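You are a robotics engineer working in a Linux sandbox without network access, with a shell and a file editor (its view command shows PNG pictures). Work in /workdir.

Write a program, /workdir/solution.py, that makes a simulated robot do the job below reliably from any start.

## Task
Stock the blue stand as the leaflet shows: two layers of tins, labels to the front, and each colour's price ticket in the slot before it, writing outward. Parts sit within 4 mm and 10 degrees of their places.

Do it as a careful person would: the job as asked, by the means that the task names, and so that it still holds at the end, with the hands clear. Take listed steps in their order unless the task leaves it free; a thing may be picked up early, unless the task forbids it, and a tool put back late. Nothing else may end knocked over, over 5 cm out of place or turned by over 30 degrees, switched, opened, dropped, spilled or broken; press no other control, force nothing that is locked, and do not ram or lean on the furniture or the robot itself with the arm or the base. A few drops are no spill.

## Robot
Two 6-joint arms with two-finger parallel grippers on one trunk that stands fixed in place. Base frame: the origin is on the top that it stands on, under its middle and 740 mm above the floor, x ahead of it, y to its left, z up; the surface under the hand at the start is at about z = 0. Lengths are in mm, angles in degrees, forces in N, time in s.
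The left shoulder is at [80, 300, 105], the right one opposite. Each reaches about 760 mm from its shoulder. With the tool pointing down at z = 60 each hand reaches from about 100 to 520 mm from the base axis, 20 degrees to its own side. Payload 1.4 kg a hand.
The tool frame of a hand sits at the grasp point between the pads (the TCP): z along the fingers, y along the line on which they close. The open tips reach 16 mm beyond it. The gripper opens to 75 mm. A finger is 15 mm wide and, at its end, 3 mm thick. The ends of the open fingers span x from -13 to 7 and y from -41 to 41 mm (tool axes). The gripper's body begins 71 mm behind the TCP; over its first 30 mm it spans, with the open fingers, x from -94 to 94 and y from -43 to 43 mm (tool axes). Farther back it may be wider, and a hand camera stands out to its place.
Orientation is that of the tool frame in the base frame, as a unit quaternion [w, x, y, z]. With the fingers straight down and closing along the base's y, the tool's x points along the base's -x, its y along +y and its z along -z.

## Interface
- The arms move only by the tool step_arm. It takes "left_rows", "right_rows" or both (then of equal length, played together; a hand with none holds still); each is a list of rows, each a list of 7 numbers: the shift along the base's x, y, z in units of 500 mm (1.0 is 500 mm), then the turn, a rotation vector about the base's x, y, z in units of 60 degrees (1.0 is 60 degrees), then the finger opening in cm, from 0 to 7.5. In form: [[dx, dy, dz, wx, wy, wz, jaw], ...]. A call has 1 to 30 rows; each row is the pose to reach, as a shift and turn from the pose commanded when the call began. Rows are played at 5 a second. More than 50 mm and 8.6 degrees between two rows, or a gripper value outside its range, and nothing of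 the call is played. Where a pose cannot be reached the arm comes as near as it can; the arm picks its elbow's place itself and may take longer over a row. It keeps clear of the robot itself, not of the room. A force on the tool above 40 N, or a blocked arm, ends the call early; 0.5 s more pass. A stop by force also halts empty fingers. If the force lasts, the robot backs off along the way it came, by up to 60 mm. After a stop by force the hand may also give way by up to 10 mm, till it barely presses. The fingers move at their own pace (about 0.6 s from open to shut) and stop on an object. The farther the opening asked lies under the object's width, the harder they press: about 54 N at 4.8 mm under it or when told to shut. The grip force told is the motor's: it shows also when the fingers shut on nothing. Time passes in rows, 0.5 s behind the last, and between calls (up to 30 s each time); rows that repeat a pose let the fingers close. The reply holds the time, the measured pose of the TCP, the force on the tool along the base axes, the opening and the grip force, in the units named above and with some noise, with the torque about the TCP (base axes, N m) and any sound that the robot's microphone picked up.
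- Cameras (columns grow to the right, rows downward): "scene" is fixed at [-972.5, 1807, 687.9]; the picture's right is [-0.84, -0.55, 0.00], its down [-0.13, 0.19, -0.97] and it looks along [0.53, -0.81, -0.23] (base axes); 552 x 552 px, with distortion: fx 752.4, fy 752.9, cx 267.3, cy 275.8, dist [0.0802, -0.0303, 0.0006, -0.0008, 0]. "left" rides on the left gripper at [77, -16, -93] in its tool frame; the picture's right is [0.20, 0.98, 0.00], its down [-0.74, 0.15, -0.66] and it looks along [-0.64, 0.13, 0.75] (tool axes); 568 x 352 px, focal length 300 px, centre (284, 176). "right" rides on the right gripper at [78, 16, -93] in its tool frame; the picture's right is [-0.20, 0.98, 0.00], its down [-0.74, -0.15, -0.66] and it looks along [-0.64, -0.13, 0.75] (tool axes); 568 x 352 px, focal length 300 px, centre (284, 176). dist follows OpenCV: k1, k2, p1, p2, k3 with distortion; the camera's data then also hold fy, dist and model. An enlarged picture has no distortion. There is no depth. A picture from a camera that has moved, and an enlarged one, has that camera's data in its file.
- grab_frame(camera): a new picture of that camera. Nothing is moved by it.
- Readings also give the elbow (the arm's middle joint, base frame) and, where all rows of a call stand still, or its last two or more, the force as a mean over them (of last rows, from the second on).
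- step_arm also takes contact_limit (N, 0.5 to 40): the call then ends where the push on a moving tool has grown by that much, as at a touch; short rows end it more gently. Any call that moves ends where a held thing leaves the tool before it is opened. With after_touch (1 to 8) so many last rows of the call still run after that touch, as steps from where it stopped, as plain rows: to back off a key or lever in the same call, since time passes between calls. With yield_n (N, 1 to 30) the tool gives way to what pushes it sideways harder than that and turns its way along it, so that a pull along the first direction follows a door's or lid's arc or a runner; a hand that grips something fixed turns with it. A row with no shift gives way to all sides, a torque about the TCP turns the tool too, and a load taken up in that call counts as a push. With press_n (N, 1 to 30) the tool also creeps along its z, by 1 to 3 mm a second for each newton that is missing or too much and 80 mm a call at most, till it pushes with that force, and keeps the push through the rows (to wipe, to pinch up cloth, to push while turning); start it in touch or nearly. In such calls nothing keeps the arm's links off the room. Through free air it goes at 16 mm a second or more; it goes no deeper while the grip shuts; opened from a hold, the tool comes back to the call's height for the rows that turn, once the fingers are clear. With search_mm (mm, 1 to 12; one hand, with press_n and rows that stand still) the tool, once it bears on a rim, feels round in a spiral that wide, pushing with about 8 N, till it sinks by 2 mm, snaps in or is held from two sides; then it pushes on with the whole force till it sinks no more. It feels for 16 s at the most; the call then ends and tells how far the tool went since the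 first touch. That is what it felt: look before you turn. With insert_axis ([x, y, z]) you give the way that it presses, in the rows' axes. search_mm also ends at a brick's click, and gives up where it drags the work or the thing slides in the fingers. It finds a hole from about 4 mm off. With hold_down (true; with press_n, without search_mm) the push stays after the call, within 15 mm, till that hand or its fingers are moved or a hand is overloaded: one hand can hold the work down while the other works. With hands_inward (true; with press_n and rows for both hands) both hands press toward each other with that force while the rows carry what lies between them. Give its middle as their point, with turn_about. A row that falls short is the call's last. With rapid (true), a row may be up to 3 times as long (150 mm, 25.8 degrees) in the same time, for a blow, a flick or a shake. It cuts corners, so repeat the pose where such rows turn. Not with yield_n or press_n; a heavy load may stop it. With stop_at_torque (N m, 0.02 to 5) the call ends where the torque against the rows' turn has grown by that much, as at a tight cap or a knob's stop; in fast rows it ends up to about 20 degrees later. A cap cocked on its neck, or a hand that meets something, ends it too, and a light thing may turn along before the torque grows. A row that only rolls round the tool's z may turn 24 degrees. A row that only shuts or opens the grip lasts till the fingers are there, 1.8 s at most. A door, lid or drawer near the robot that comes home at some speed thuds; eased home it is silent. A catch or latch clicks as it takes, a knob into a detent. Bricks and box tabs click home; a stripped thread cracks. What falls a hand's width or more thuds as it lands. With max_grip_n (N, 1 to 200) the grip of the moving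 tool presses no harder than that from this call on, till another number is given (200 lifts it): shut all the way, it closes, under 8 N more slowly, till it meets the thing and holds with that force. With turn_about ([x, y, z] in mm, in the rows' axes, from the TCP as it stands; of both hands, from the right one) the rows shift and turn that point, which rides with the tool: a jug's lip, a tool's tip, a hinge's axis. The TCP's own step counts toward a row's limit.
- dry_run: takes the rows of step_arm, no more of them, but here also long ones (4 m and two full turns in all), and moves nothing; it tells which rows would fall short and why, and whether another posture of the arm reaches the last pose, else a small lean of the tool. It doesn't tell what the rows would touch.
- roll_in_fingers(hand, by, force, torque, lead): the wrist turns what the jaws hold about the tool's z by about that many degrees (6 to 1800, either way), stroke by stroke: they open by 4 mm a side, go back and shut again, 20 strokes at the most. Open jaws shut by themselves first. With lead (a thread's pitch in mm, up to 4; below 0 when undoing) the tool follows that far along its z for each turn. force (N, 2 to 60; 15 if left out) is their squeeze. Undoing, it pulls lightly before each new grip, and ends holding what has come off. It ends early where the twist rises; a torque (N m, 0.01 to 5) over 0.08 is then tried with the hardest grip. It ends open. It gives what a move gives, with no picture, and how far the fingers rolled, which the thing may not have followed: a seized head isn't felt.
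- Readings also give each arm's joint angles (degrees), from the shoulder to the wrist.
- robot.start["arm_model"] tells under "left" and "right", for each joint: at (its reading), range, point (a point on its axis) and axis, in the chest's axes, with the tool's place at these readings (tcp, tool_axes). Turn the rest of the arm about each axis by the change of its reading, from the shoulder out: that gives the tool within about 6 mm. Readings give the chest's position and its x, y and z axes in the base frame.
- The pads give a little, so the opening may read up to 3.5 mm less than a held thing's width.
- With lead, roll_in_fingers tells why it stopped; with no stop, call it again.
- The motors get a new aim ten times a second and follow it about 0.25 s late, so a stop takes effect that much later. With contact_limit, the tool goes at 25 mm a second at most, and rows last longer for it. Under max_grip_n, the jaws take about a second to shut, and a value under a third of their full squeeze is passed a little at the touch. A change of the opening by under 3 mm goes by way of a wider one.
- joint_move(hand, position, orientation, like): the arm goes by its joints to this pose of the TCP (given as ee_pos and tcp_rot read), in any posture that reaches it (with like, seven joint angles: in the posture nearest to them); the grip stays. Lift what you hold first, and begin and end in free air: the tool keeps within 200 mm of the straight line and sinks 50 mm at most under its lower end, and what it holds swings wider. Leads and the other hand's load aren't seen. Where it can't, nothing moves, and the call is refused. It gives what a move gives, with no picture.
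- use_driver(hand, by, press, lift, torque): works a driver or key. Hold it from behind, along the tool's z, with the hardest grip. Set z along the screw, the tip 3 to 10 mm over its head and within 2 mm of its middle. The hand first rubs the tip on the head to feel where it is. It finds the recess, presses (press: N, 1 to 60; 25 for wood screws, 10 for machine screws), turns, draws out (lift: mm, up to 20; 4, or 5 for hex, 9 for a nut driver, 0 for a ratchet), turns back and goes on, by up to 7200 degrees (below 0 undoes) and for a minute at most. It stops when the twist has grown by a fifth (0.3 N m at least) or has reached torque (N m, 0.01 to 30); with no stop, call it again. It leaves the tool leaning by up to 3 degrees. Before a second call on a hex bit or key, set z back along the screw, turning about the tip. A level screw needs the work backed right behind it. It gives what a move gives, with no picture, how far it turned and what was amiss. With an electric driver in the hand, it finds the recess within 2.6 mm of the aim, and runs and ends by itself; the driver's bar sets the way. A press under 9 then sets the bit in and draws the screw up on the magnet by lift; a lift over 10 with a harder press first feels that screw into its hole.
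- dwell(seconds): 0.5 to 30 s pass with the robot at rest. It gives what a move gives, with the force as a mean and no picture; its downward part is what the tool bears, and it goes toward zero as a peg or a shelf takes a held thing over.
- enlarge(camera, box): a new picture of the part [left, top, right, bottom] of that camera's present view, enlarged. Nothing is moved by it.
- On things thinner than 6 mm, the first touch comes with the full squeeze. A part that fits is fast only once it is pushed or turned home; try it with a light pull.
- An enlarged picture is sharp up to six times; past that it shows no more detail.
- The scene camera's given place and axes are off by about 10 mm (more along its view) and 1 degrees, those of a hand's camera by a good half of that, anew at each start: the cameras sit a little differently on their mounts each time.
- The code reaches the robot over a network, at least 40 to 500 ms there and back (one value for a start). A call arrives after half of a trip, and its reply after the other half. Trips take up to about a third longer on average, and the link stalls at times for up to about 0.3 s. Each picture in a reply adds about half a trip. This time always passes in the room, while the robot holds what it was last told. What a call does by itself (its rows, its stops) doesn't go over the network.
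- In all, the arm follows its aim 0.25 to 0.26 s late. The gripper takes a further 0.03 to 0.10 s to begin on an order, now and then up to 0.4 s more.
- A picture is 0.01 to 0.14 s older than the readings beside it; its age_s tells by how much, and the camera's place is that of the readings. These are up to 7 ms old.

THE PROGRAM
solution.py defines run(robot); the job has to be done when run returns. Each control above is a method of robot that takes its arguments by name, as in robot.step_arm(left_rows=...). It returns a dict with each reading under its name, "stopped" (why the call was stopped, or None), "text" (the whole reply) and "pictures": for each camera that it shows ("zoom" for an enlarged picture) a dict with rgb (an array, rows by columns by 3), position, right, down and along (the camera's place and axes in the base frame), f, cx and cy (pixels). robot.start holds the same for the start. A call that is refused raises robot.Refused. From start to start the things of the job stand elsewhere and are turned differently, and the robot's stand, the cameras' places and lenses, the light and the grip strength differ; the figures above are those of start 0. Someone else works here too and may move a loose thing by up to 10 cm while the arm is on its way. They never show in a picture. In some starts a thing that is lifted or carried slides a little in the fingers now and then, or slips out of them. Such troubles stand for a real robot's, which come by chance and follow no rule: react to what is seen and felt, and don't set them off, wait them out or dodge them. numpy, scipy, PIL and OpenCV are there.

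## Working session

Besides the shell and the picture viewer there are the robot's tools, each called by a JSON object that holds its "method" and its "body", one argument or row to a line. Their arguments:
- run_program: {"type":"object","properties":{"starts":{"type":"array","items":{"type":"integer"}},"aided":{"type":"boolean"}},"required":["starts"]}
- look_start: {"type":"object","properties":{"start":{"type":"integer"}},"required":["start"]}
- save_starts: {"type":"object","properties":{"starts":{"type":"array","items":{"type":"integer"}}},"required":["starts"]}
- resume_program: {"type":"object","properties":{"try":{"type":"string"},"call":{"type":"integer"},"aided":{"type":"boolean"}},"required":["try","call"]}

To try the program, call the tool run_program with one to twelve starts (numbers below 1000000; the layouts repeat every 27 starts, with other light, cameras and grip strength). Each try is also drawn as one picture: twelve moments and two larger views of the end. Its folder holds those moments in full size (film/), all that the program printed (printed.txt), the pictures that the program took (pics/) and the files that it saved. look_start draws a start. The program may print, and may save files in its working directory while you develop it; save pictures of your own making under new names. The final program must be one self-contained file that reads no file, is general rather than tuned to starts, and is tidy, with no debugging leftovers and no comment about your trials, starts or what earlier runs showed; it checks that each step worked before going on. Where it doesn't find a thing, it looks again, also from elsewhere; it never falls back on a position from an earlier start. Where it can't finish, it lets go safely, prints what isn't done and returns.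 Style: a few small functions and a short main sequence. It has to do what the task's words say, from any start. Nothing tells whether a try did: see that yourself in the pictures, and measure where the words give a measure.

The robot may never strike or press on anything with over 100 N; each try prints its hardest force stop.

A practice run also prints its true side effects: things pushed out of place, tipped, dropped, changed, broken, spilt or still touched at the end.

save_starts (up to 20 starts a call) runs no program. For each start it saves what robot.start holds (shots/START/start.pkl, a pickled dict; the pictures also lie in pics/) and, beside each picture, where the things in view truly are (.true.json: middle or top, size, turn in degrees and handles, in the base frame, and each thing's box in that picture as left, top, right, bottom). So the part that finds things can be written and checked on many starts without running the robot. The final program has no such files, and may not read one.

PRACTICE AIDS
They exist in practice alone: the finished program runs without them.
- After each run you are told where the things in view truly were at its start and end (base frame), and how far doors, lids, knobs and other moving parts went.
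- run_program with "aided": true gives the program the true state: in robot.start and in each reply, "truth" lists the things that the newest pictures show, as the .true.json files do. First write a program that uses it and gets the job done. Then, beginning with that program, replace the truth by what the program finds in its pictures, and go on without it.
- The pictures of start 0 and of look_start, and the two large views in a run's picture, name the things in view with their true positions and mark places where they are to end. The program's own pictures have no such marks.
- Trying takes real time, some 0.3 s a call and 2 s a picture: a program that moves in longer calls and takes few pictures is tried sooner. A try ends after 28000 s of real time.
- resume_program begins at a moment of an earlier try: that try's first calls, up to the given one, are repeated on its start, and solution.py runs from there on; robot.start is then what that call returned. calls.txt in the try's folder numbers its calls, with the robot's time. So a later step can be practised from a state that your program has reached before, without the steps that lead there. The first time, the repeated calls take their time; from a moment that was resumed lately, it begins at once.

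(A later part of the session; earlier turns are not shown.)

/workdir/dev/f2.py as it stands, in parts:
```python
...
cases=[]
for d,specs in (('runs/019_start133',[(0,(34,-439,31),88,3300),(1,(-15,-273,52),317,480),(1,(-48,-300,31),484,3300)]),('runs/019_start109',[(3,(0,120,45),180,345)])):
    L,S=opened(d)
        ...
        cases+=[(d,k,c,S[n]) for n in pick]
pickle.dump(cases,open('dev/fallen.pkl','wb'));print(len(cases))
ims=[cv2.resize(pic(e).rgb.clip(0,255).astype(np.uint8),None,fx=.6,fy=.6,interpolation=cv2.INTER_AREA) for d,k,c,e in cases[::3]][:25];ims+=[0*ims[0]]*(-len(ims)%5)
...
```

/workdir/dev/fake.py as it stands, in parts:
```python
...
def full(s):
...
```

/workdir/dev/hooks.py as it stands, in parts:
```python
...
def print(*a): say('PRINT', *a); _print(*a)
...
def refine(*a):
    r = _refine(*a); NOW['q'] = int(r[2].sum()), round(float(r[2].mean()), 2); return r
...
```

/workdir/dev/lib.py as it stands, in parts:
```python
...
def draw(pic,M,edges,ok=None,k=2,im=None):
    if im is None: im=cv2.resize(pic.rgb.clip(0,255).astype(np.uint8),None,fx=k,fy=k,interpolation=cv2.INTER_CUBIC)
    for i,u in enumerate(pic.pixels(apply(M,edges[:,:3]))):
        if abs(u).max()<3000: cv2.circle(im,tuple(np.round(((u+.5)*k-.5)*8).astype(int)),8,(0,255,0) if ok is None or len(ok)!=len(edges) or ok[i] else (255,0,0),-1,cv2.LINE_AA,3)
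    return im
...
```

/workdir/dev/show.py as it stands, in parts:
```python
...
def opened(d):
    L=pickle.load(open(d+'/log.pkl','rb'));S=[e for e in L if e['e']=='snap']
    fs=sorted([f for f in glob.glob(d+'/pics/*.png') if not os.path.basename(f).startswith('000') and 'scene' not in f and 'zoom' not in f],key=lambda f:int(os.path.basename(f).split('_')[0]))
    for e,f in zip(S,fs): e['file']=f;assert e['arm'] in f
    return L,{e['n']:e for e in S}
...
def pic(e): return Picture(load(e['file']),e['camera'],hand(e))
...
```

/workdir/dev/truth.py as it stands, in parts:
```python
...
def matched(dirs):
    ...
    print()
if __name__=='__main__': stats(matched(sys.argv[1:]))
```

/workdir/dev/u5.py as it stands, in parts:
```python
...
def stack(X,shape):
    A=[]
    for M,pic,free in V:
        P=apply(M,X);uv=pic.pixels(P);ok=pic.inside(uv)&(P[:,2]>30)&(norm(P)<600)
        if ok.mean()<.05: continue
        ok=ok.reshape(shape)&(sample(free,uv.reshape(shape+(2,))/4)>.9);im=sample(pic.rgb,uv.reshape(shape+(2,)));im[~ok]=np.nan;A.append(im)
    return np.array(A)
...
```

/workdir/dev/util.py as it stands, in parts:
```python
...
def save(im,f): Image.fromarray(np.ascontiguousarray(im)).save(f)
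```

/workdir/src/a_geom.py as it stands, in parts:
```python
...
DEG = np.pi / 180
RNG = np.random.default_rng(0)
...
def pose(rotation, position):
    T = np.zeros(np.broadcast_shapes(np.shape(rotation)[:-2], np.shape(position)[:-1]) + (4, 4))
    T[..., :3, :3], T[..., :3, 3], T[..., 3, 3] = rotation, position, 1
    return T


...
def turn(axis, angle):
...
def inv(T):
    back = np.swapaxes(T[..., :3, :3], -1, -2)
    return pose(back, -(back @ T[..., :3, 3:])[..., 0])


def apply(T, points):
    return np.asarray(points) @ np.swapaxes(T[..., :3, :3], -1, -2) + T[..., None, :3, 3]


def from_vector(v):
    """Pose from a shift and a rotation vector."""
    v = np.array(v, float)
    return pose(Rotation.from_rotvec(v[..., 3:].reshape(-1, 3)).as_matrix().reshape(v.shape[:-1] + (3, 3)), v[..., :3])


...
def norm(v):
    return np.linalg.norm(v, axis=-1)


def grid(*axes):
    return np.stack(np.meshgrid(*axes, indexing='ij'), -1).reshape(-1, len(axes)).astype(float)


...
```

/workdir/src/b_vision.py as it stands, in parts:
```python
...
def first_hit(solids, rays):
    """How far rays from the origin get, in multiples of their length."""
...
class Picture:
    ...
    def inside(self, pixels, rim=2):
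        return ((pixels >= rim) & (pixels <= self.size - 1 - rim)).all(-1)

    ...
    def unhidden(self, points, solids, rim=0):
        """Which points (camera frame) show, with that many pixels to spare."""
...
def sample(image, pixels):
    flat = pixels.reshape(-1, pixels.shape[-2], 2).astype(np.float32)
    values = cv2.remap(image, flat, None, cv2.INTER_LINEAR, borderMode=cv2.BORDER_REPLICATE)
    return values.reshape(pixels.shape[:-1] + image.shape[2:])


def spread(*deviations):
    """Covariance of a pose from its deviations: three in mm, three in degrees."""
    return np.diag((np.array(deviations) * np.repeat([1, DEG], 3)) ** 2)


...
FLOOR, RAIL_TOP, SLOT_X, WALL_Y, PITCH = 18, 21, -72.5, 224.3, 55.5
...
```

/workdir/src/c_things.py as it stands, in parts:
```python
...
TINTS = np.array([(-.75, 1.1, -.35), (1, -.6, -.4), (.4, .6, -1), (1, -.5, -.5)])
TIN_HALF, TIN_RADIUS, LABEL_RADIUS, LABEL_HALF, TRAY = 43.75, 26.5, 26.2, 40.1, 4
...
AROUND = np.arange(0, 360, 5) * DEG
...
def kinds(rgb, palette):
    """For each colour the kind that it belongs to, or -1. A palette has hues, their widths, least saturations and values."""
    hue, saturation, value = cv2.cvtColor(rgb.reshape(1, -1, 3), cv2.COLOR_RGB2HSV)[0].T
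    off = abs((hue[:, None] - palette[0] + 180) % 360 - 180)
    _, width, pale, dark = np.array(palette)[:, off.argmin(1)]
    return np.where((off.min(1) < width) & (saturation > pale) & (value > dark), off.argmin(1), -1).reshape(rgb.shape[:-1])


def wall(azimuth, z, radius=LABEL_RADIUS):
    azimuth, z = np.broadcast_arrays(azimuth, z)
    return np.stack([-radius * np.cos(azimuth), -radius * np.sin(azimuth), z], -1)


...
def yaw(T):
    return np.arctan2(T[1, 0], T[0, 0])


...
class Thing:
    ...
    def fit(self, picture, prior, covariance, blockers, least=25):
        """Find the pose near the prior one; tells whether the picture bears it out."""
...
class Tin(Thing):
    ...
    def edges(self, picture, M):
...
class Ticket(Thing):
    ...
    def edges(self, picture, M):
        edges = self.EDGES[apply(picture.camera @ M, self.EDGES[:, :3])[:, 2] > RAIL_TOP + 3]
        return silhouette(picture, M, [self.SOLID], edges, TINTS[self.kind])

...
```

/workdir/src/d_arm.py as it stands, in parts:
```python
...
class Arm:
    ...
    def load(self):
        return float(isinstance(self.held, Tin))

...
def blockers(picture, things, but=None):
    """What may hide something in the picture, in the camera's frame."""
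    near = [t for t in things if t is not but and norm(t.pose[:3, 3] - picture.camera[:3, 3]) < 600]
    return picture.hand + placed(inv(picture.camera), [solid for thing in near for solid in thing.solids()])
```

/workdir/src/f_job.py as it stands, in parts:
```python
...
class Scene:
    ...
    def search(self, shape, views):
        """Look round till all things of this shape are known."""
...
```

View /workdir/dev/a.png

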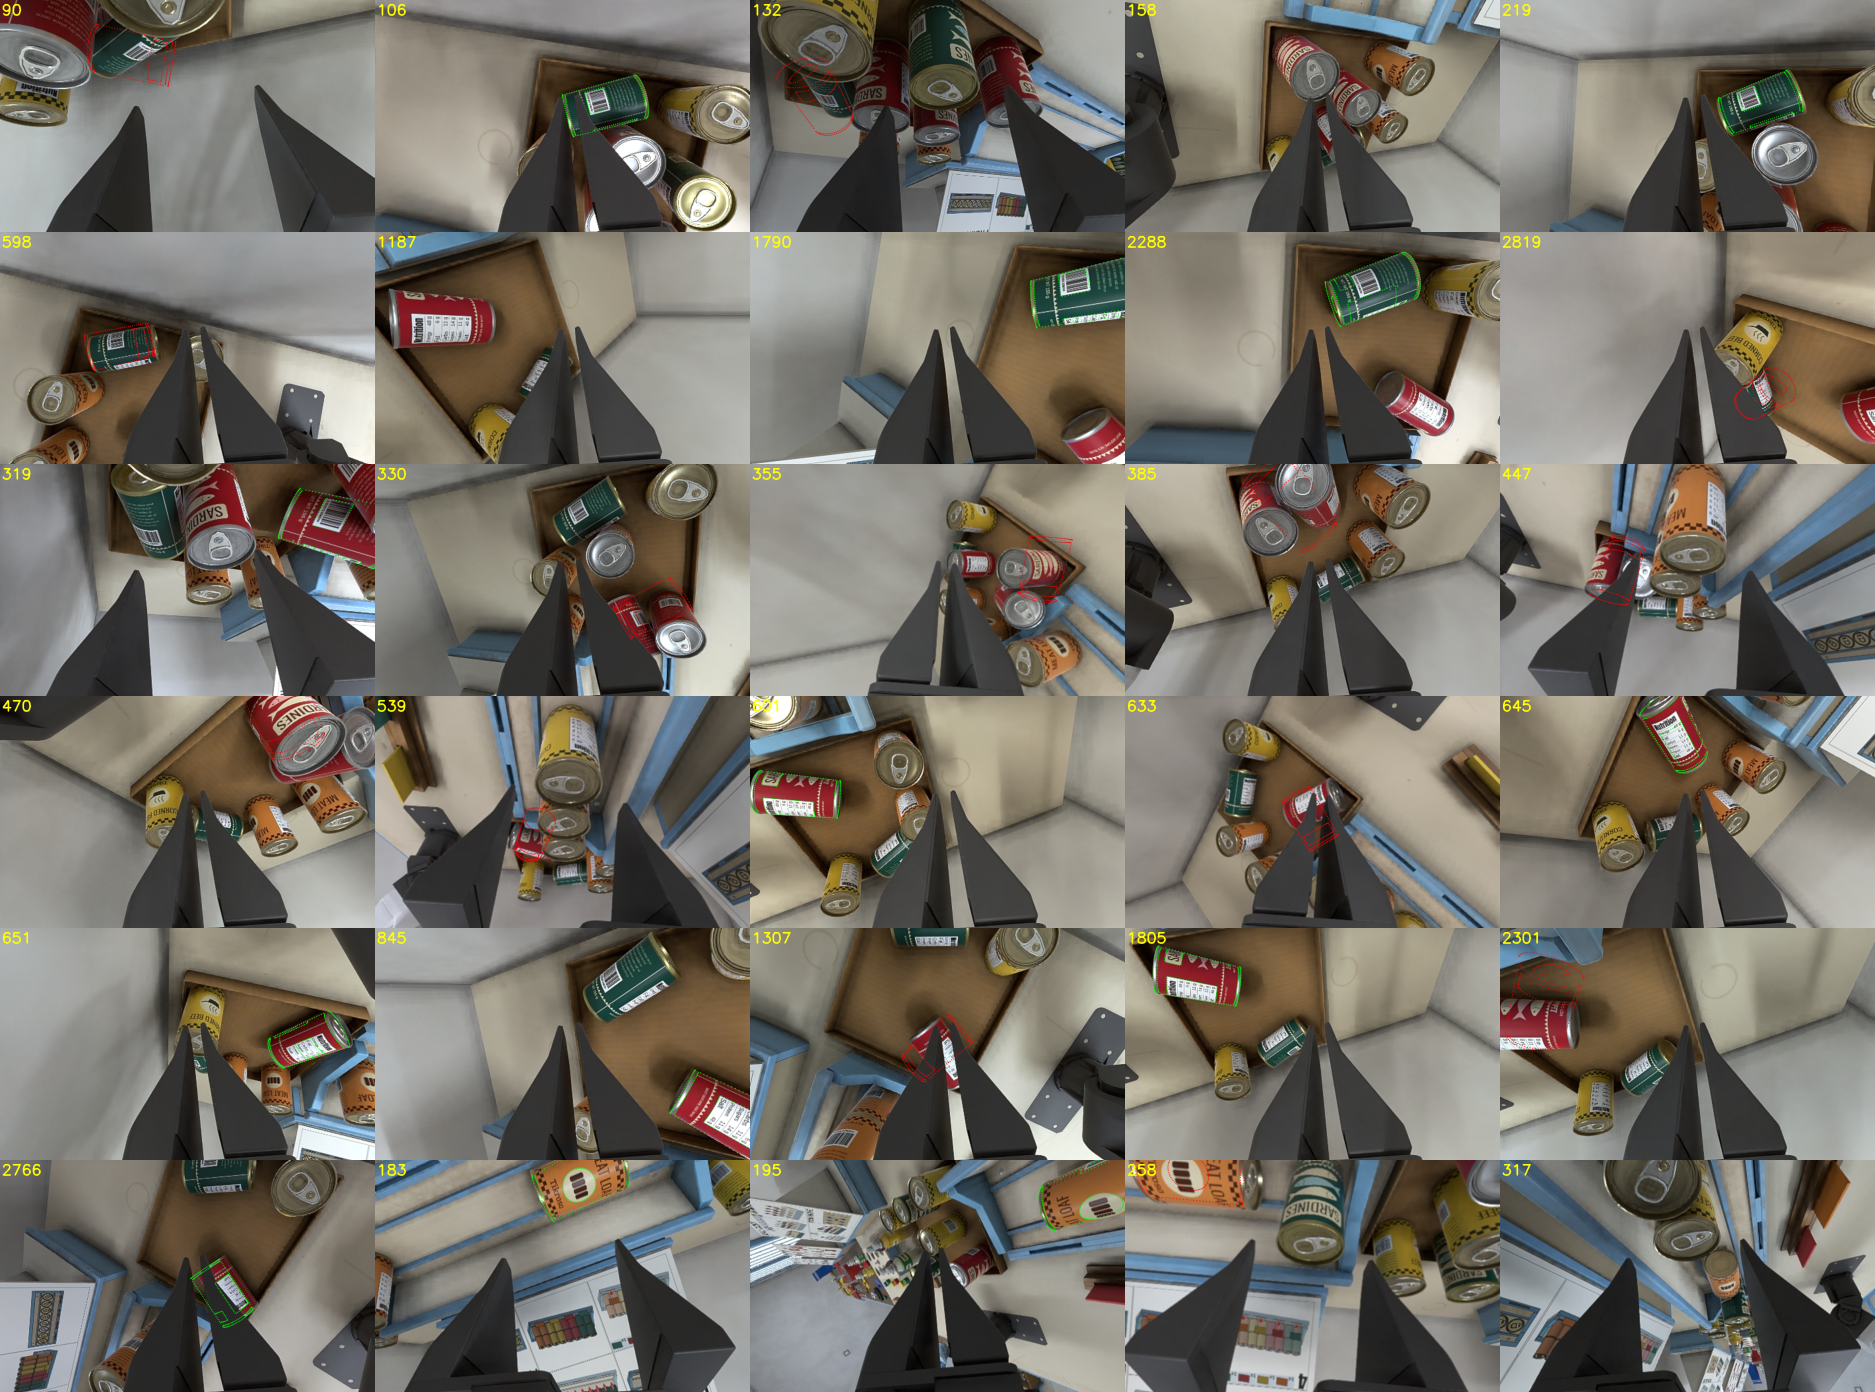

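```bash
cd /workdir && export OMP_NUM_THREADS=1 PYTHONPATH=$PYTHONPATH:dev; cat > dev/f5.py <<'EOF'
from truth import *
import sys
Tin.PALETTE = [150, 2, 46, 27], [30] * 4, [.25, .55, .62, .62], [20, 25, 45, 50]
BOXES=[(-70.7, -40, -18, 32), (41.9, 70, -18, 4.2)]
PALE=[BOXES+[(-25.6, 25.6, 19.7, 34.7), (-18, 18, -15, 15)]]*2+[BOXES+[(-14,14,-18,10)]]*2
HALF=grid(np.arange(-60,61,10)*DEG,np.linspace(-38,38,20))
RIM=np.vstack([grid([-3],[-29,29],np.linspace(-36,36,9)),wall(*grid(np.arange(-60,61,15)*DEG,[-43,43]).T)])
PROBES=np.vstack([wall(*HALF.T),RIM])
POSTURES=turn(0,np.array([[0],[np.pi]]))@turn(2,AROUND)
def pattern(kind):
    x,y,z=np.moveaxis(apply(inv(POSTURES),wall(*HALF.T)),-1,0);r=np.arctan2(-y,-x)*LABEL_RADIUS
    pale=np.any([(a<r)&(r<b)&(lo<z)&(z<hi) for a,b,lo,hi in PALE[kind]],0)
    return np.concatenate([(1-1.8*pale)/len(HALF),np.full(pale.shape[:2]+(len(RIM),),-.7/len(RIM))],-1)
DBG={}
def find_tin(picture,kind,things):
    own=kinds(cv2.GaussianBlur(picture.rgb,(0,0),1),Tin.PALETTE)==kind
    coarse=grid(*(np.arange(1.5,n,4) for n in picture.size[::-1]))[:,::-1].reshape(*picture.size[::-1]//4,2)
    open_=np.kron(np.isinf(first_hit(blockers(picture,[t for t in things if t.kind==kind]),picture.rays(coarse))),np.ones((4,4)))
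    evidence=np.float32((own-.3)*open_)
    pixels=np.argwhere(cv2.blur(evidence,(7,7))>.5)[:,::-1]
    if len(pixels)<100: return None
    n=5000;W=pattern(kind)
    rays=picture.rays(RNG.choice(pixels,n).astype(float))@picture.camera[:3,:3].T
    axes=RNG.normal(size=(n,3))*np.c_[np.ones((n,2)),RNG.choice([0,1],n)];axes/=norm(axes)[:,None]
    z=RNG.choice([TRAY,TRAY,FLOOR,100],n)+TIN_RADIUS*norm(axes[:,:2])+TIN_HALF*abs(axes[:,2])
    middles=picture.camera[:3,3]+rays*((z+15-picture.camera[2,3])/np.minimum(rays[:,2],-.01))[:,None]+RNG.normal(0,17,(n,3));middles[:,2]=z
    sides=np.cross(axes,middles-picture.camera[:3,3]);sides/=norm(sides)[:,None]
    Ms=inv(picture.camera)@pose(np.stack([np.cross(sides,axes),sides,axes],-1),middles)
    Ms=Ms[(norm(Ms[:,:3,3])<400)&(Ms[:,2,3]>60)&(abs(middles[:,1])<560)]
    if not len(Ms): return None
    def cover(Ms,blur,W):
        at=picture.pixels(apply(Ms,PROBES));eye=inv(Ms)[:,:3,3];T=picture.camera@Ms
        sunk=np.where((abs(T[:,0,3])<60)&(abs(T[:,1,3])<WALL_Y),FLOOR,2)-T[:,2,3]+TIN_RADIUS*norm(T[:,:2,2])+TIN_HALF*abs(T[:,2,2])
        return sample(cv2.GaussianBlur(evidence,(0,0),blur),at)*picture.inside(at)@W.T*np.sqrt((-eye[:,:1]/norm(eye)[:,None]).clip(0))-.02*sunk.clip(0)[:,None]
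    s=cover(Ms,3,W[:,::3].reshape(-1,len(PROBES))).max(1);M0=Ms[s.argmax()];res=[]
    for f in range(2):
        M=M0@from_vector(search(lambda moves,blur,mean:cover(M0@from_vector(moves),blur,W[f]).max(1),spread(12,8,10,14,14,3),np.geomspace(4,1.2,9),200))
        c=cover(M[None],1.2,W[f])[0]
        tin=Tin(kind,picture.camera@M@POSTURES[f,c.argmax()])
        ok=tin.fit(picture,tin.pose,spread(4,4,3,4,4,4),blockers(picture,things),50);res.append((Q[-1][1]*ok*c.max(),Q[-1][1],Q[-1][0],c.max(),tin))
    DBG.update(s0=s.max(),M1=M)
    res.sort(key=lambda r:-r[0])
    DBG['q']=' '.join('(%.2f %d s%.2f)'%r[1:4] for r in res)
    return res[0][-1] if res[0][0] else None
if __name__=='__main__':
  np.set_printoptions(precision=2,suppress=True,linewidth=200)
  cases=pickle.load(open('dev/fallen.pkl','rb'));ims=[]
  for d,k,c,e in cases[int(sys.argv[1])::int(sys.argv[2])]:
    p=pic(e);th=[globals()[s](kk,T) for s,kk,T in e['things'] if not (kk==k and norm(T[:2,3]-c[:2])<60 and norm(T[:2,3]-(-70,-287))>8)];DBG.clear();t0=time.time()
    t=find_tin(p,k,th)
    if t or DBG.get('s0',0)>.25: print(e['n'],k,'%.1fs'%(time.time()-t0),'s %.2f'%(DBG.get('s0',0)),DBG.get('q'),*((t.pose[:3,3]-c,t.pose[:3,2],t.pose[:3,0]) if t else ('-',)))
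    im=cv2.resize(p.rgb.clip(0,255).astype(np.uint8),None,fx=2,fy=2)
    if 'M1' in DBG:
        M=inv(p.camera)@t.pose if t else DBG['M1'];E=Tin(k,0).edges(p,M);draw(p,M,E,np.full(len(E),bool(t)),2,im)
    cv2.putText(im,str(e['n']),(5,45),0,1.5,(255,255,0),3);ims.append(cv2.resize(im,None,fx=.33,fy=.33,interpolation=cv2.INTER_AREA))
  ims+=[0*ims[0]]*(-len(ims)%5);save(np.vstack([np.hstack(ims[i:i+5]) for i in range(0,len(ims),5)]),'dev/a.png')
EOF
python3 dev/f5.py 0 1
```

```text
90 0 1.1s s 0.34 (0.17 13 s0.28) (0.07 8 s0.38) -
95 0 1.1s s 0.44 (0.62 116 s0.58) (0.56 97 s0.50) [-1.35  2.   -0.74] [-0.91 -0.41  0.03] [-0.2   0.5   0.84]
106 0 1.0s s 0.39 (0.57 92 s0.49) (0.57 84 s0.41) [-1.18  0.64  0.56] [-0.91 -0.42 -0.02] [-0.14  0.25  0.96]
132 0 1.0s s 0.27 (0.24 12 s0.24) (0.30 26 s0.30) -
153 0 1.0s s 0.40 (0.56 108 s0.45) (0.50 102 s0.52) [-0.5  -0.67 -0.83] [ 0.91  0.41 -0.03] [-0.17  0.43  0.88]
161 0 1.0s s 0.40 (0.61 101 s0.48) (0.52 84 s0.41) [-1.04  0.42  0.36] [-0.9  -0.43 -0.03] [-0.23  0.42  0.88]
219 0 1.1s s 0.51 (0.66 123 s0.62) (0.57 109 s0.51) [ 0.17  0.36 -0.09] [-0.9  -0.43 -0.01] [-0.22  0.43  0.88]
255 0 1.1s s 0.36 (0.58 107 s0.45) (0.54 99 s0.38) [-0.98  1.11  1.84] [-0.91 -0.42  0.02] [-0.18  0.44  0.88]
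598 0 1.1s s 0.51 (0.66 177 s0.64) (0.61 148 s0.54) [-0.46 -2.08 -0.4 ] [-0.91 -0.42  0.03] [-0.14  0.38  0.92]
763 0 1.1s s 0.41 (0.74 145 s0.50) (0.56 108 s0.42) [ 5.25 -3.75 -1.78] [-0.91 -0.42  0.01] [-0.17  0.39  0.9 ]
1039 0 1.2s s 0.49 (0.62 153 s0.60) (0.44 131 s0.48) [-2.04 -2.96 -3.95] [-0.91 -0.42  0.03] [-0.15  0.39  0.91]
1388 0 1.1s s 0.45 (0.69 167 s0.61) (0.71 157 s0.47) [ 0.61 -2.25  0.13] [-0.91 -0.42  0.  ] [-0.16  0.36  0.92]
1570 0 1.1s s 0.30 (0.29 63 s0.28) (0.10 24 s0.34) -
1790 0 1.1s s 0.41 (0.74 119 s0.54) (0.50 84 s0.46) [ 0.66 -1.58  0.48] [-0.91 -0.42 -0.  ] [-0.17  0.36  0.92]
1953 0 1.1s s 0.27 (0.12 34 s0.30) (0.30 65 s0.28) -
2106 0 1.1s s 0.47 (0.71 174 s0.58) (0.59 143 s0.49) [ 0.82 -2.36 -1.69] [-0.92 -0.4   0.03] [-0.13  0.38  0.92]
2288 0 1.1s s 0.45 (0.58 143 s0.57) (0.46 112 s0.48) [-2.36 -2.81 -3.66] [-0.9  -0.42  0.07] [-0.12  0.4   0.91]
2640 0 1.1s s 0.47 (0.59 155 s0.65) (0.53 130 s0.56) [ 4.05 -1.39 -5.42] [-0.9  -0.43 -0.06] [-0.24  0.38  0.89]
3036 0 1.1s s 0.32 (0.17 37 s0.30) (0.11 29 s0.36) -
3196 0 1.0s s 0.32 (0.61 127 s0.40) (0.19 29 s0.37) [ 1.83 -5.04 -7.1 ] [-0.92 -0.4   0.02] [-0.14  0.36  0.92]
319 1 1.0s s 0.39 (0.95 157 s0.51) (0.42 67 s0.37) [ 0.85  0.7  -0.66] [-0.42  0.67  0.61] [ 0.16 -0.61  0.78]
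321 1 1.0s s 0.36 (0.96 157 s0.50) (0.23 54 s0.40) [ 0.35  0.75 -1.77] [-0.42  0.68  0.61] [ 0.15 -0.61  0.78]
323 1 1.1s s 0.45 (0.93 191 s0.60) (0.79 157 s0.46) [ 0.21  0.34 -0.31] [-0.42  0.67  0.61] [ 0.16 -0.61  0.77]
333 1 1.0s s 0.30 (0.32 74 s0.32) (0.30 65 s0.35) -
337 1 1.1s s 0.37 (0.88 228 s0.45) (0.69 137 s0.37) [-0.1  -0.38 -1.69] [-0.42  0.67  0.61] [ 0.16 -0.61  0.78]
362 1 1.0s s 0.33 (0.92 170 s0.52) (0.63 97 s0.42) [-0.27  0.31 -0.08] [-0.43  0.66  0.61] [ 0.16 -0.61  0.78]
382 1 1.0s s 0.37 (0.93 212 s0.52) (0.82 192 s0.44) [-1.72  0.06 -3.86] [-0.44  0.69  0.58] [ 0.15 -0.58  0.8 ]
461 1 1.1s s 0.46 (0.97 208 s0.62) (0.83 174 s0.49) [ 0.31  0.5  -0.32] [-0.42  0.67  0.61] [ 0.16 -0.61  0.78]
466 1 1.1s s 0.30 (0.25 48 s0.26) (0.28 52 s0.34) -
474 1 1.0s s 0.40 (0.88 169 s0.52) (0.35 64 s0.42) [ 1.42  1.85 -4.38] [-0.41  0.7   0.58] [ 0.13 -0.59  0.8 ]
479 1 1.0s s 0.25 (0.80 113 s0.36) (0.23 42 s0.27) [ 8.75  3.93 -9.88] [-0.36  0.73  0.58] [ 0.15 -0.57  0.81]
539 1 1.1s s 0.28 (0.54 56 s0.31) (0.37 59 s0.27) [ 4.4  10.4  -2.71] [ 0.91 -0.42 -0.02] [ 0.21  0.49 -0.85]
579 1 1.1s s 0.45 (0.94 232 s0.59) (0.78 189 s0.48) [-0.93  0.62 -0.57] [-0.88  0.47  0.01] [-0.46 -0.87  0.2 ]
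582 1 1.2s s 0.38 (0.88 263 s0.52) (0.65 166 s0.43) [-1.08 -0.27  0.74] [-0.89  0.46  0.01] [-0.45 -0.87  0.19]
601 1 1.1s s 0.40 (0.82 195 s0.56) (0.66 154 s0.46) [-1.87  0.09 -3.34] [-0.87  0.49  0.03] [-0.47 -0.86  0.18]
603 1 1.1s s 0.42 (0.95 283 s0.59) (0.72 169 s0.49) [-0.71  0.86 -1.53] [-0.89  0.46  0.01] [-0.45 -0.87  0.19]
605 1 1.1s s 0.30 (0.83 218 s0.52) (0.71 160 s0.43) [-0.34  0.48 -1.41] [-0.89  0.46  0.01] [-0.45 -0.87  0.18]
633 1 1.1s s 0.25 (0.77 169 s0.32) (0.41 83 s0.27) [-0.74  0.34 -0.43] [-0.89  0.46  0.01] [-0.45 -0.87  0.18]
640 1 1.1s s 0.28 (0.19 43 s0.33) (0.14 40 s0.32) -
643 1 1.1s s 0.45 (0.86 222 s0.66) (0.75 171 s0.54) [-0.55  0.02  0.35] [-0.88  0.47 -0.01] [-0.46 -0.87  0.19]
645 1 1.1s s 0.34 (0.89 219 s0.59) (0.59 116 s0.48) [-0.21 -0.46 -1.06] [-0.89  0.46  0.  ] [-0.46 -0.87  0.19]
647 1 1.2s s 0.41 (0.92 254 s0.57) (0.77 187 s0.47) [-0.46  0.21 -0.83] [-0.88  0.47  0.  ] [-0.46 -0.87  0.19]
649 1 1.1s s 0.37 (0.96 231 s0.63) (0.84 181 s0.52) [-0.74  0.17 -0.71] [-0.89  0.46  0.01] [-0.45 -0.87  0.2 ]
651 1 1.1s s 0.40 (0.88 264 s0.57) (0.81 201 s0.47) [-0.43  0.36 -0.05] [-0.89  0.46  0.  ] [-0.45 -0.87  0.19]
676 1 1.3s s 0.42 (0.80 197 s0.62) (0.68 170 s0.48) [-0.14 -0.16 -1.25] [-0.88  0.47 -0.  ] [-0.46 -0.87  0.18]
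678 1 1.1s s 0.46 (0.92 259 s0.61) (0.81 192 s0.50) [-0.78 -0.29 -1.16] [-0.88  0.47  0.01] [-0.46 -0.87  0.19]
845 1 1.0s s 0.32 (0.74 102 s0.39) (0.69 84 s0.32) [-3.13  0.04  1.47] [-0.9   0.43  0.07] [-0.41 -0.89  0.18]
1025 1 1.1s s 0.44 (0.85 229 s0.62) (0.72 187 s0.50) [ 0.17  0.14 -0.84] [-0.88  0.47  0.01] [-0.46 -0.87  0.17]
1166 1 1.2s s 0.36 (0.81 226 s0.44) (0.59 134 s0.35) [-0.5  -0.32 -1.13] [-0.89  0.46  0.01] [-0.45 -0.87  0.18]
1521 1 1.1s s 0.31 (0.94 140 s0.37) (0.82 117 s0.33) [ 0.64 -0.34  0.28] [-0.88  0.47 -0.  ] [-0.46 -0.87  0.18]
1663 1 1.1s s 0.41 (0.91 205 s0.54) (0.59 117 s0.43) [-0.63  0.26 -1.75] [-0.89  0.46  0.01] [-0.45 -0.87  0.19]
1805 1 1.1s s 0.48 (0.86 212 s0.61) (0.76 182 s0.51) [-0.12 -0.25  0.15] [-0.88  0.47 -0.01] [-0.46 -0.87  0.18]
2004 1 1.1s s 0.47 (0.97 252 s0.63) (0.81 188 s0.50) [ 0.48 -0.47  0.29] [-0.88  0.47 -0.01] [-0.46 -0.87  0.18]
2140 1 1.1s s 0.50 (0.92 202 s0.60) (0.71 157 s0.49) [-0.14  0.46 -0.22] [-0.89  0.46 -0.02] [-0.45 -0.87  0.18]
2301 1 1.0s s 0.32 (0.71 90 s0.37) (0.50 72 s0.35) [-4.15  1.52 -0.73] [-0.85  0.52  0.1 ] [-0.5  -0.85  0.18]
2461 1 1.2s s 0.38 (0.96 193 s0.51) (0.47 90 s0.41) [ 0.29 -0.05  0.24] [-0.88  0.47 -0.01] [-0.46 -0.87  0.17]
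2640 1 1.0s s 0.31 (0.70 90 s0.35) (0.37 60 s0.40) [-2.53 -0.21  1.87] [ 0.9  -0.44 -0.05] [-0.43 -0.89  0.17]
2766 1 1.2s s 0.26 (0.17 40 s0.32) (0.15 38 s0.29) -
2945 1 1.1s s 0.41 (0.88 228 s0.65) (0.69 178 s0.54) [-0.73  0.56 -1.5 ] [-0.89  0.46  0.02] [-0.44 -0.88  0.19]
3100 1 1.2s s 0.30 (0.84 250 s0.50) (0.67 154 s0.41) [-0.84 -0.06 -0.97] [-0.88  0.47  0.01] [-0.46 -0.87  0.18]
183 3 1.1s s 0.27 (0.93 166 s0.33) (0.59 96 s0.33) [-13.55 -25.99  -0.19] [-0.01  1.   -0.  ] [ 0.52  0.   -0.86]
188 3 1.1s s 0.39 (0.90 174 s0.46) (0.91 162 s0.43) [-13.64 -26.22   0.73] [-0.    1.    0.01] [ 0.52  0.01 -0.86]
190 3 1.2s s 0.37 (0.79 200 s0.55) (0.71 175 s0.53) [-13.39 -25.88  -0.96] [-0.01  1.    0.01] [ 0.51  0.02 -0.86]
195 3 1.1s s 0.32 (0.94 135 s0.37) (0.61 83 s0.36) [-13.15 -25.21  -2.02] [0.   1.   0.02] [ 0.52  0.01 -0.85]
211 3 1.1s s 0.39 (0.58 157 s0.47) (0.54 145 s0.46) [-12.57 -26.76  -0.95] [ 0.01  1.   -0.  ] [ 0.38 -0.    0.93]
218 3 1.1s s 0.28 (0.19 43 s0.37) (0.19 53 s0.37) -
258 3 1.1s s 0.28 (0.86 164 s0.35) (0.53 80 s0.33) [-13.63 -25.98  -1.09] [-0.  1.  0.] [ 0.49  0.   -0.87]
276 3 1.1s s 0.31 (0.57 86 s0.33) (0.62 108 s0.29) [-16.03 -26.16   1.54] [ 0.11 -0.99 -0.12] [ 0.5   0.16 -0.85]
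297 3 1.1s s 0.43 (0.83 202 s0.48) (0.55 146 s0.48) [ -1.66 -13.59  -2.25] [0.07 1.   0.02] [ 0.13  0.01 -0.99]
```

```bash
cd /workdir && export OMP_NUM_THREADS=1 PYTHONPATH=$PYTHONPATH:dev; cat > dev/f6.py <<'EOF'
from truth import *
def overlay(p,t,bl,k=4):
    M=inv(p.camera)@t.pose
    def edges_at(M):
        E=t.edges(p,M);return E[p.unhidden(apply(M,E[:,:3]),bl,2)]
    M,_,good=refine(p,M,edges_at,M,spread(1,1,1,.5,.5,1),(2,));E=edges_at(inv(p.camera)@t.pose)
    im=draw(p,M,E,good,k);c=(p.pixels(M[:3,3])*k).astype(int);h=int(60*300/M[2,3]*k);im=np.pad(im,((h,h),(h,h),(0,0)))
    im=cv2.resize(im[c[1]:c[1]+2*h,c[0]:c[0]+2*h],(560,560));cv2.putText(im,'%.2f'%good.mean(),(5,25),0,.8,(255,255,0),2);return im
if __name__=='__main__':
  ims=[]
  L,S=opened('runs/019_start133');T=pose(np.c_[(-.16,.37,.915),np.cross((-.907,-.42,0),(-.16,.37,.915)),(-.907,-.42,0)],(34.5,-440.5,30.5));T[:3,:3]=Rotation.from_matrix(T[:3,:3]).as_matrix()
  for n in (219,1388):
    p=pic(S[n]);t=Tin(0,T);t.fit(p,T,spread(2,2,2,2,2,3),p.hand);ims.append(overlay(p,t,p.hand))
  for d,ns in (('runs/019_start133',(141,235,242)),('runs/019_start109',(247,))):
    L,S=opened(d)
    for n in ns:
        f=[f for f in L if f['e']=='fit' and f['n']==n and f['kind']==0][0];p=pic(S[n]);ims.append(overlay(p,Tin(0,f['pose']),p.hand))
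  save(np.vstack([np.hstack(ims[i:i+3]) for i in range(0,len(ims),3)]),'dev/a.png')
EOF
python3 dev/f6.py
```

```text
(no output)
```

View /workdir/dev/a.png

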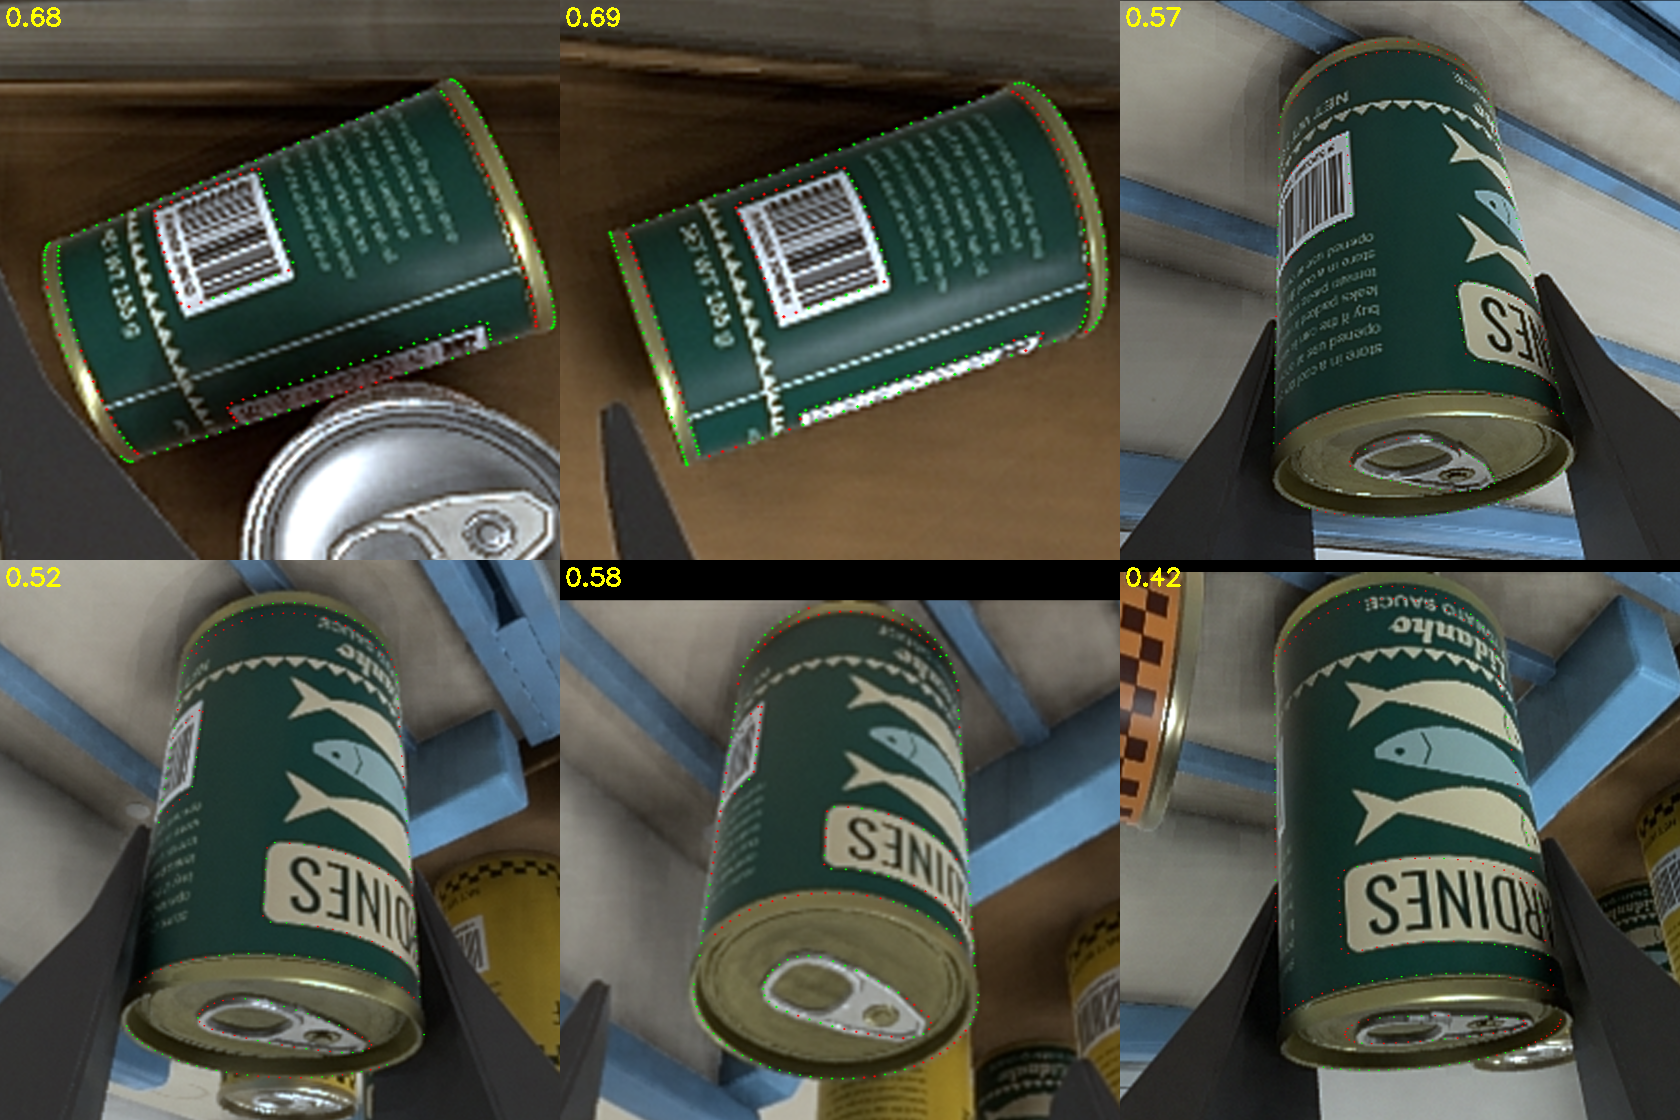

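```bash
cd /workdir && export OMP_NUM_THREADS=1 PYTHONPATH=$PYTHONPATH:dev; grep -h "^TINTS" old/*/c_things.py runs/014_start0/solution.py; cat > dev/f7.py <<'EOF'
from truth import *
import sys
R=[r for r in matched(['runs/019_start%d'%s for s in (109,110,111,114,117,121)]) if r[2]['kind']==int(sys.argv[1]) and r[2]['cov'][0,0]<12][::2]
for tint in eval(sys.argv[2]):
    TINTS[int(sys.argv[1])]=tint;out=[]
    for d,e,f,T in R:
        p=pic(e);th=[globals()[s](k,X) for s,k,X in e['things'] if norm((X-T)[:3,3])>20];t=Tin(f['kind'],f['prior']);Q.append((0,0))
        ok=t.fit(p,f['prior'],f['cov'],blockers(p,th),f['least'])
        out.append((ok,Q[-1][1],f['held'],*(t.pose-T)[:3,3],((yaw(t.pose)-yaw(T))/DEG+180)%360-180))
    o=np.array(out);np.set_printoptions(precision=2,suppress=True)
    for h in (0,1):
        a=o[o[:,2]==h];k=a[a[:,0]>0];print(tint,'held',h,len(k),'/',len(a),'q',np.percentile(k[:,1],[10,50]),'mean',k[:,3:].mean(0),'sd',k[:,3:].std(0),flush=True)
EOF
python3 dev/f7.py 0 "[(-.75,1.1,-.35),(-.8,.2,0),(-1,.5,0),(-.5,0,0),(-1,.4,.2)]" & python3 dev/f7.py 1 "[(1,-.6,-.4),(.6,-.8,-.2)]"; wait
```

```text
TINTS = np.array([(-1, .6, .4), (1, -.6, -.4), (.4, .6, -1), (1, -.5, -.5)])
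TINTS = np.array([(-.75, 1.1, -.35), (1, -.6, -.4), (.4, .6, -1), (1, -.5, -.5)])
TINTS = np.array([(-.75, 1.1, -.35), (1, -.6, -.4), (.4, .6, -1), (1, -.5, -.5)])
TINTS = np.array([(-1, .6, .4), (1, -.6, -.4), (.4, .6, -1), (1, -.5, -.5)])
(1, -0.6, -0.4) held 0 54 / 68 q [0.72 0.84] mean [-0.21  0.09  0.12 -0.13] sd [0.71 0.75 1.29 1.07]
(1, -0.6, -0.4) held 1 21 / 21 q [0.8  0.85] mean [ 0.03 -0.16 -0.17 -0.3 ] sd [0.4  0.62 0.4  0.72]
(-0.75, 1.1, -0.35) held 0 71 / 82 q [0.58 0.71] mean [-0.09 -0.05 -0.35 -0.39] sd [0.84 1.17 0.96 1.11]
(-0.75, 1.1, -0.35) held 1 36 / 36 q [0.6  0.77] mean [ 0.55 -0.04 -0.41  0.13] sd [1.19 0.66 0.56 0.82]
(0.6, -0.8, -0.2) held 0 53 / 68 q [0.73 0.84] mean [-0.25  0.09  0.16 -0.21] sd [0.71 0.78 1.25 1.09]
(0.6, -0.8, -0.2) held 1 21 / 21 q [0.81 0.84] mean [ 0.03 -0.15 -0.15 -0.43] sd [0.4  0.63 0.4  0.78]
(-0.8, 0.2, 0) held 0 71 / 82 q [0.74 0.82] mean [-0.03 -0.04 -0.31 -0.39] sd [0.71 0.98 0.9  0.73]
(-0.8, 0.2, 0) held 1 36 / 36 q [0.76 0.84] mean [ 0.26 -0.   -0.34 -0.4 ] sd [0.76 0.5  0.46 0.86]
(-1, 0.5, 0) held 0 71 / 82 q [0.73 0.82] mean [-0.03 -0.05 -0.29 -0.39] sd [0.72 0.98 0.89 0.72]
(-1, 0.5, 0) held 1 36 / 36 q [0.77 0.85] mean [ 0.26 -0.   -0.34 -0.38] sd [0.76 0.5  0.46 0.85]
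(-0.5, 0, 0) held 0 71 / 82 q [0.73 0.82] mean [-0.04 -0.04 -0.27 -0.39] sd [0.71 0.98 0.89 0.72]
(-0.5, 0, 0) held 1 36 / 36 q [0.7  0.84] mean [ 0.34 -0.01 -0.35 -0.39] sd [0.89 0.5  0.47 0.85]
(-1, 0.4, 0.2) held 0 71 / 82 q [0.7  0.82] mean [-0.03 -0.08 -0.27 -0.38] sd [0.7  1.02 0.85 0.72]
(-1, 0.4, 0.2) held 1 36 / 36 q [0.75 0.85] mean [ 0.32 -0.   -0.35 -0.36] sd [0.85 0.5  0.47 0.84]
```

```bash
cd /workdir && export OMP_NUM_THREADS=1 PYTHONPATH=$PYTHONPATH:dev; cat > dev/f8.py <<'EOF'
from truth import *
L,S=opened('runs/019_start133')
# plan views at several heights, averaged over views: the rim's top is sharp at its height
E=[e for e in S.values() if 1100<e['n']<1900 and e['held'] is None and e['camera'][1,3]>200 and e['camera'][2,2]<-.6 and e['camera'][2,3]<330][:40]
print(len(E));P=[pic(e) for e in E];ims=[]
for z in (8,12,16,20,24,28):
    pts=grid(np.arange(-160,0,.4),np.arange(225,345,.4),[z]).reshape(400,300,3);acc=np.zeros((400,300,3));w=np.zeros((400,300,1))
    for p in P:
        c=apply(inv(p.camera),pts);ok=np.kron(p.unhidden(c[2::4,2::4],p.hand,3)&(norm(c[2::4,2::4])<330),np.ones((4,4)))[...,None]
        acc+=sample(p.rgb,p.pixels(c))*ok;w+=ok
    im=(acc/np.maximum(w,1)*1.4).clip(0,255).astype(np.uint8);cv2.putText(im,str(z),(5,25),0,.8,(255,255,0),2);ims.append(im)
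save(np.hstack(ims),'dev/a.png')
EOF
python3 dev/f8.py
```

```text
40
```

View /workdir/dev/a.png

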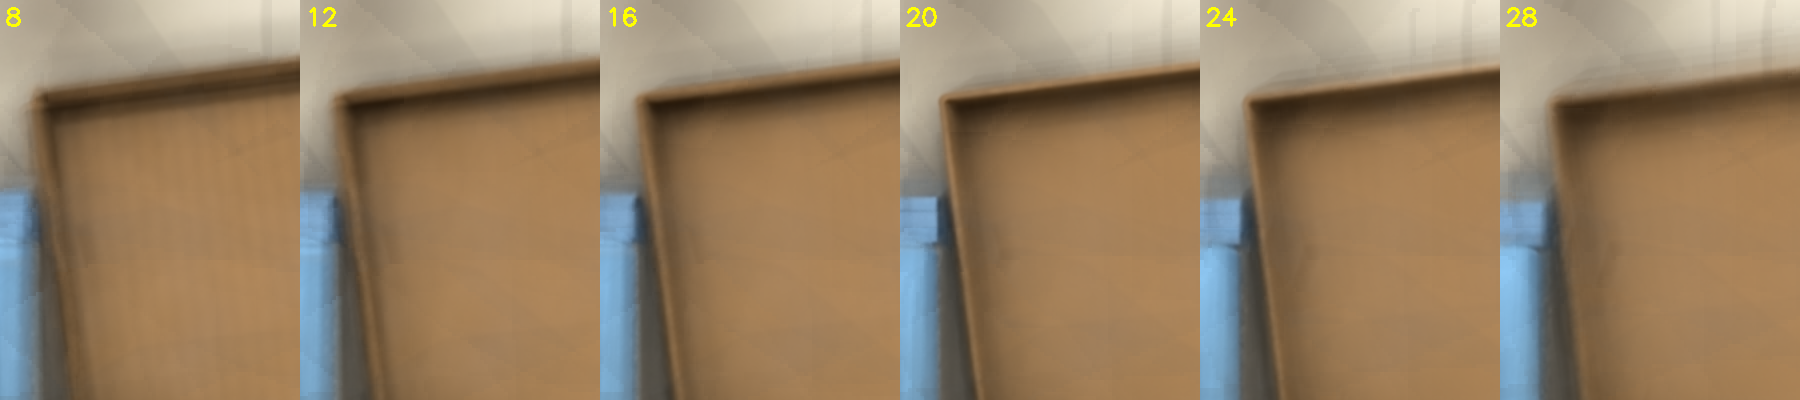

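```bash
cd /workdir && export OMP_NUM_THREADS=1 PYTHONPATH=$PYTHONPATH:dev; grep -n "take . Tin" runs/019_start117/say.txt | cut -c1-110 | head -12; grep -A8 slipped runs/019_start117/say.txt | cut -c1-140; python3 dev/show.py runs/019_start108 dev/a.png 3 1 -235 245 -249 && python3 dev/show.py runs/018_start2 dev/b.png 3 1 -50 -58 -62 -66 -75 -80
```

```text
5: 419 131 take l Tin orange (51.0 408.2 47.7 y-25.6 t0.3) tilt 20 True gap 53.0
11: 454 149 take r Tin orange (-0.2 137.8 61.4 y-0.4 t0.1) tilt 20 True gap 52.5
17: 494 167 take l Tin orange (-31.4 384.1 48.5 y3.5 t0.2) tilt 20 True gap 52.9
24: 533 186 take r Tin orange (0.2 138.1 61.4 y80.5 t0.0) tilt 20 True gap 52.5
30: 575 203 take l Tin yellow (131.8 431.4 44.0 y-4.7 t0.4) tilt 20 True gap 52.5
36: 613 220 take r Tin yellow (0.6 138.8 61.2 y-80.0 t0.1) tilt 20 True gap 52.9
42: 649 236 take r Tin green (-46.0 -371.6 49.1 y-30.0 t0.4) tilt 20 True gap 52.4
49: 693 255 take l Tin yellow (30.8 327.0 48.1 y-17.5 t0.3) tilt 28 True gap 52.7
55: 734 272 take r Tin green (110.7 -445.0 48.3 y-16.9 t0.3) tilt 28 True gap 52.6
62: 776 291 take l Tin green (-2.7 84.8 60.7 y50.8 t0.2) tilt 20 True gap 52.5
69: 817 310 take r Tin red (32.5 -408.4 50.2 y72.4 t0.6) tilt 20 True gap 52.2
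74: 853 325 take r Tin red (26.7 -324.3 49.4 y-18.6 t0.4) tilt 20 True gap 52.7
1275 539 PRINT take: it slipped out of the fingers
1286 546 take r Tin red (-49.9 -289.3 47.8 y-23.0 t0.0) tilt 20 True gap 52.8
1292 548    hold [ 0.2  0.7  0.7  0.3 -0.4 -0.1] (209, 0.89) touch [-0.   0.1  0.1]
1295 550    hold [-0.1 -0.   0.   0.1  0.1  0.1] (182, 0.83) touch [-0.3  0.2  0. ]
1299 552       miss [0.8 1.8 6.4] F [1.5, 0.7, 6.6]
1299 552 PRINT leave: the tin does not get down
1302 555    hold [-0.1 -0.9 -7.1 -0.2  0.1 -2. ] (204, 0.86) touch [-0.  -0.1  0. ]
1304 557    hold [-0.   0.  -0.   0.   0.1  0.1] (182, 0.85) touch [-0.2  0.2  0.1]
1308 559       miss [ 0.7 -1.7 -0.1] F [1.0, 0.6, 2.2]
```

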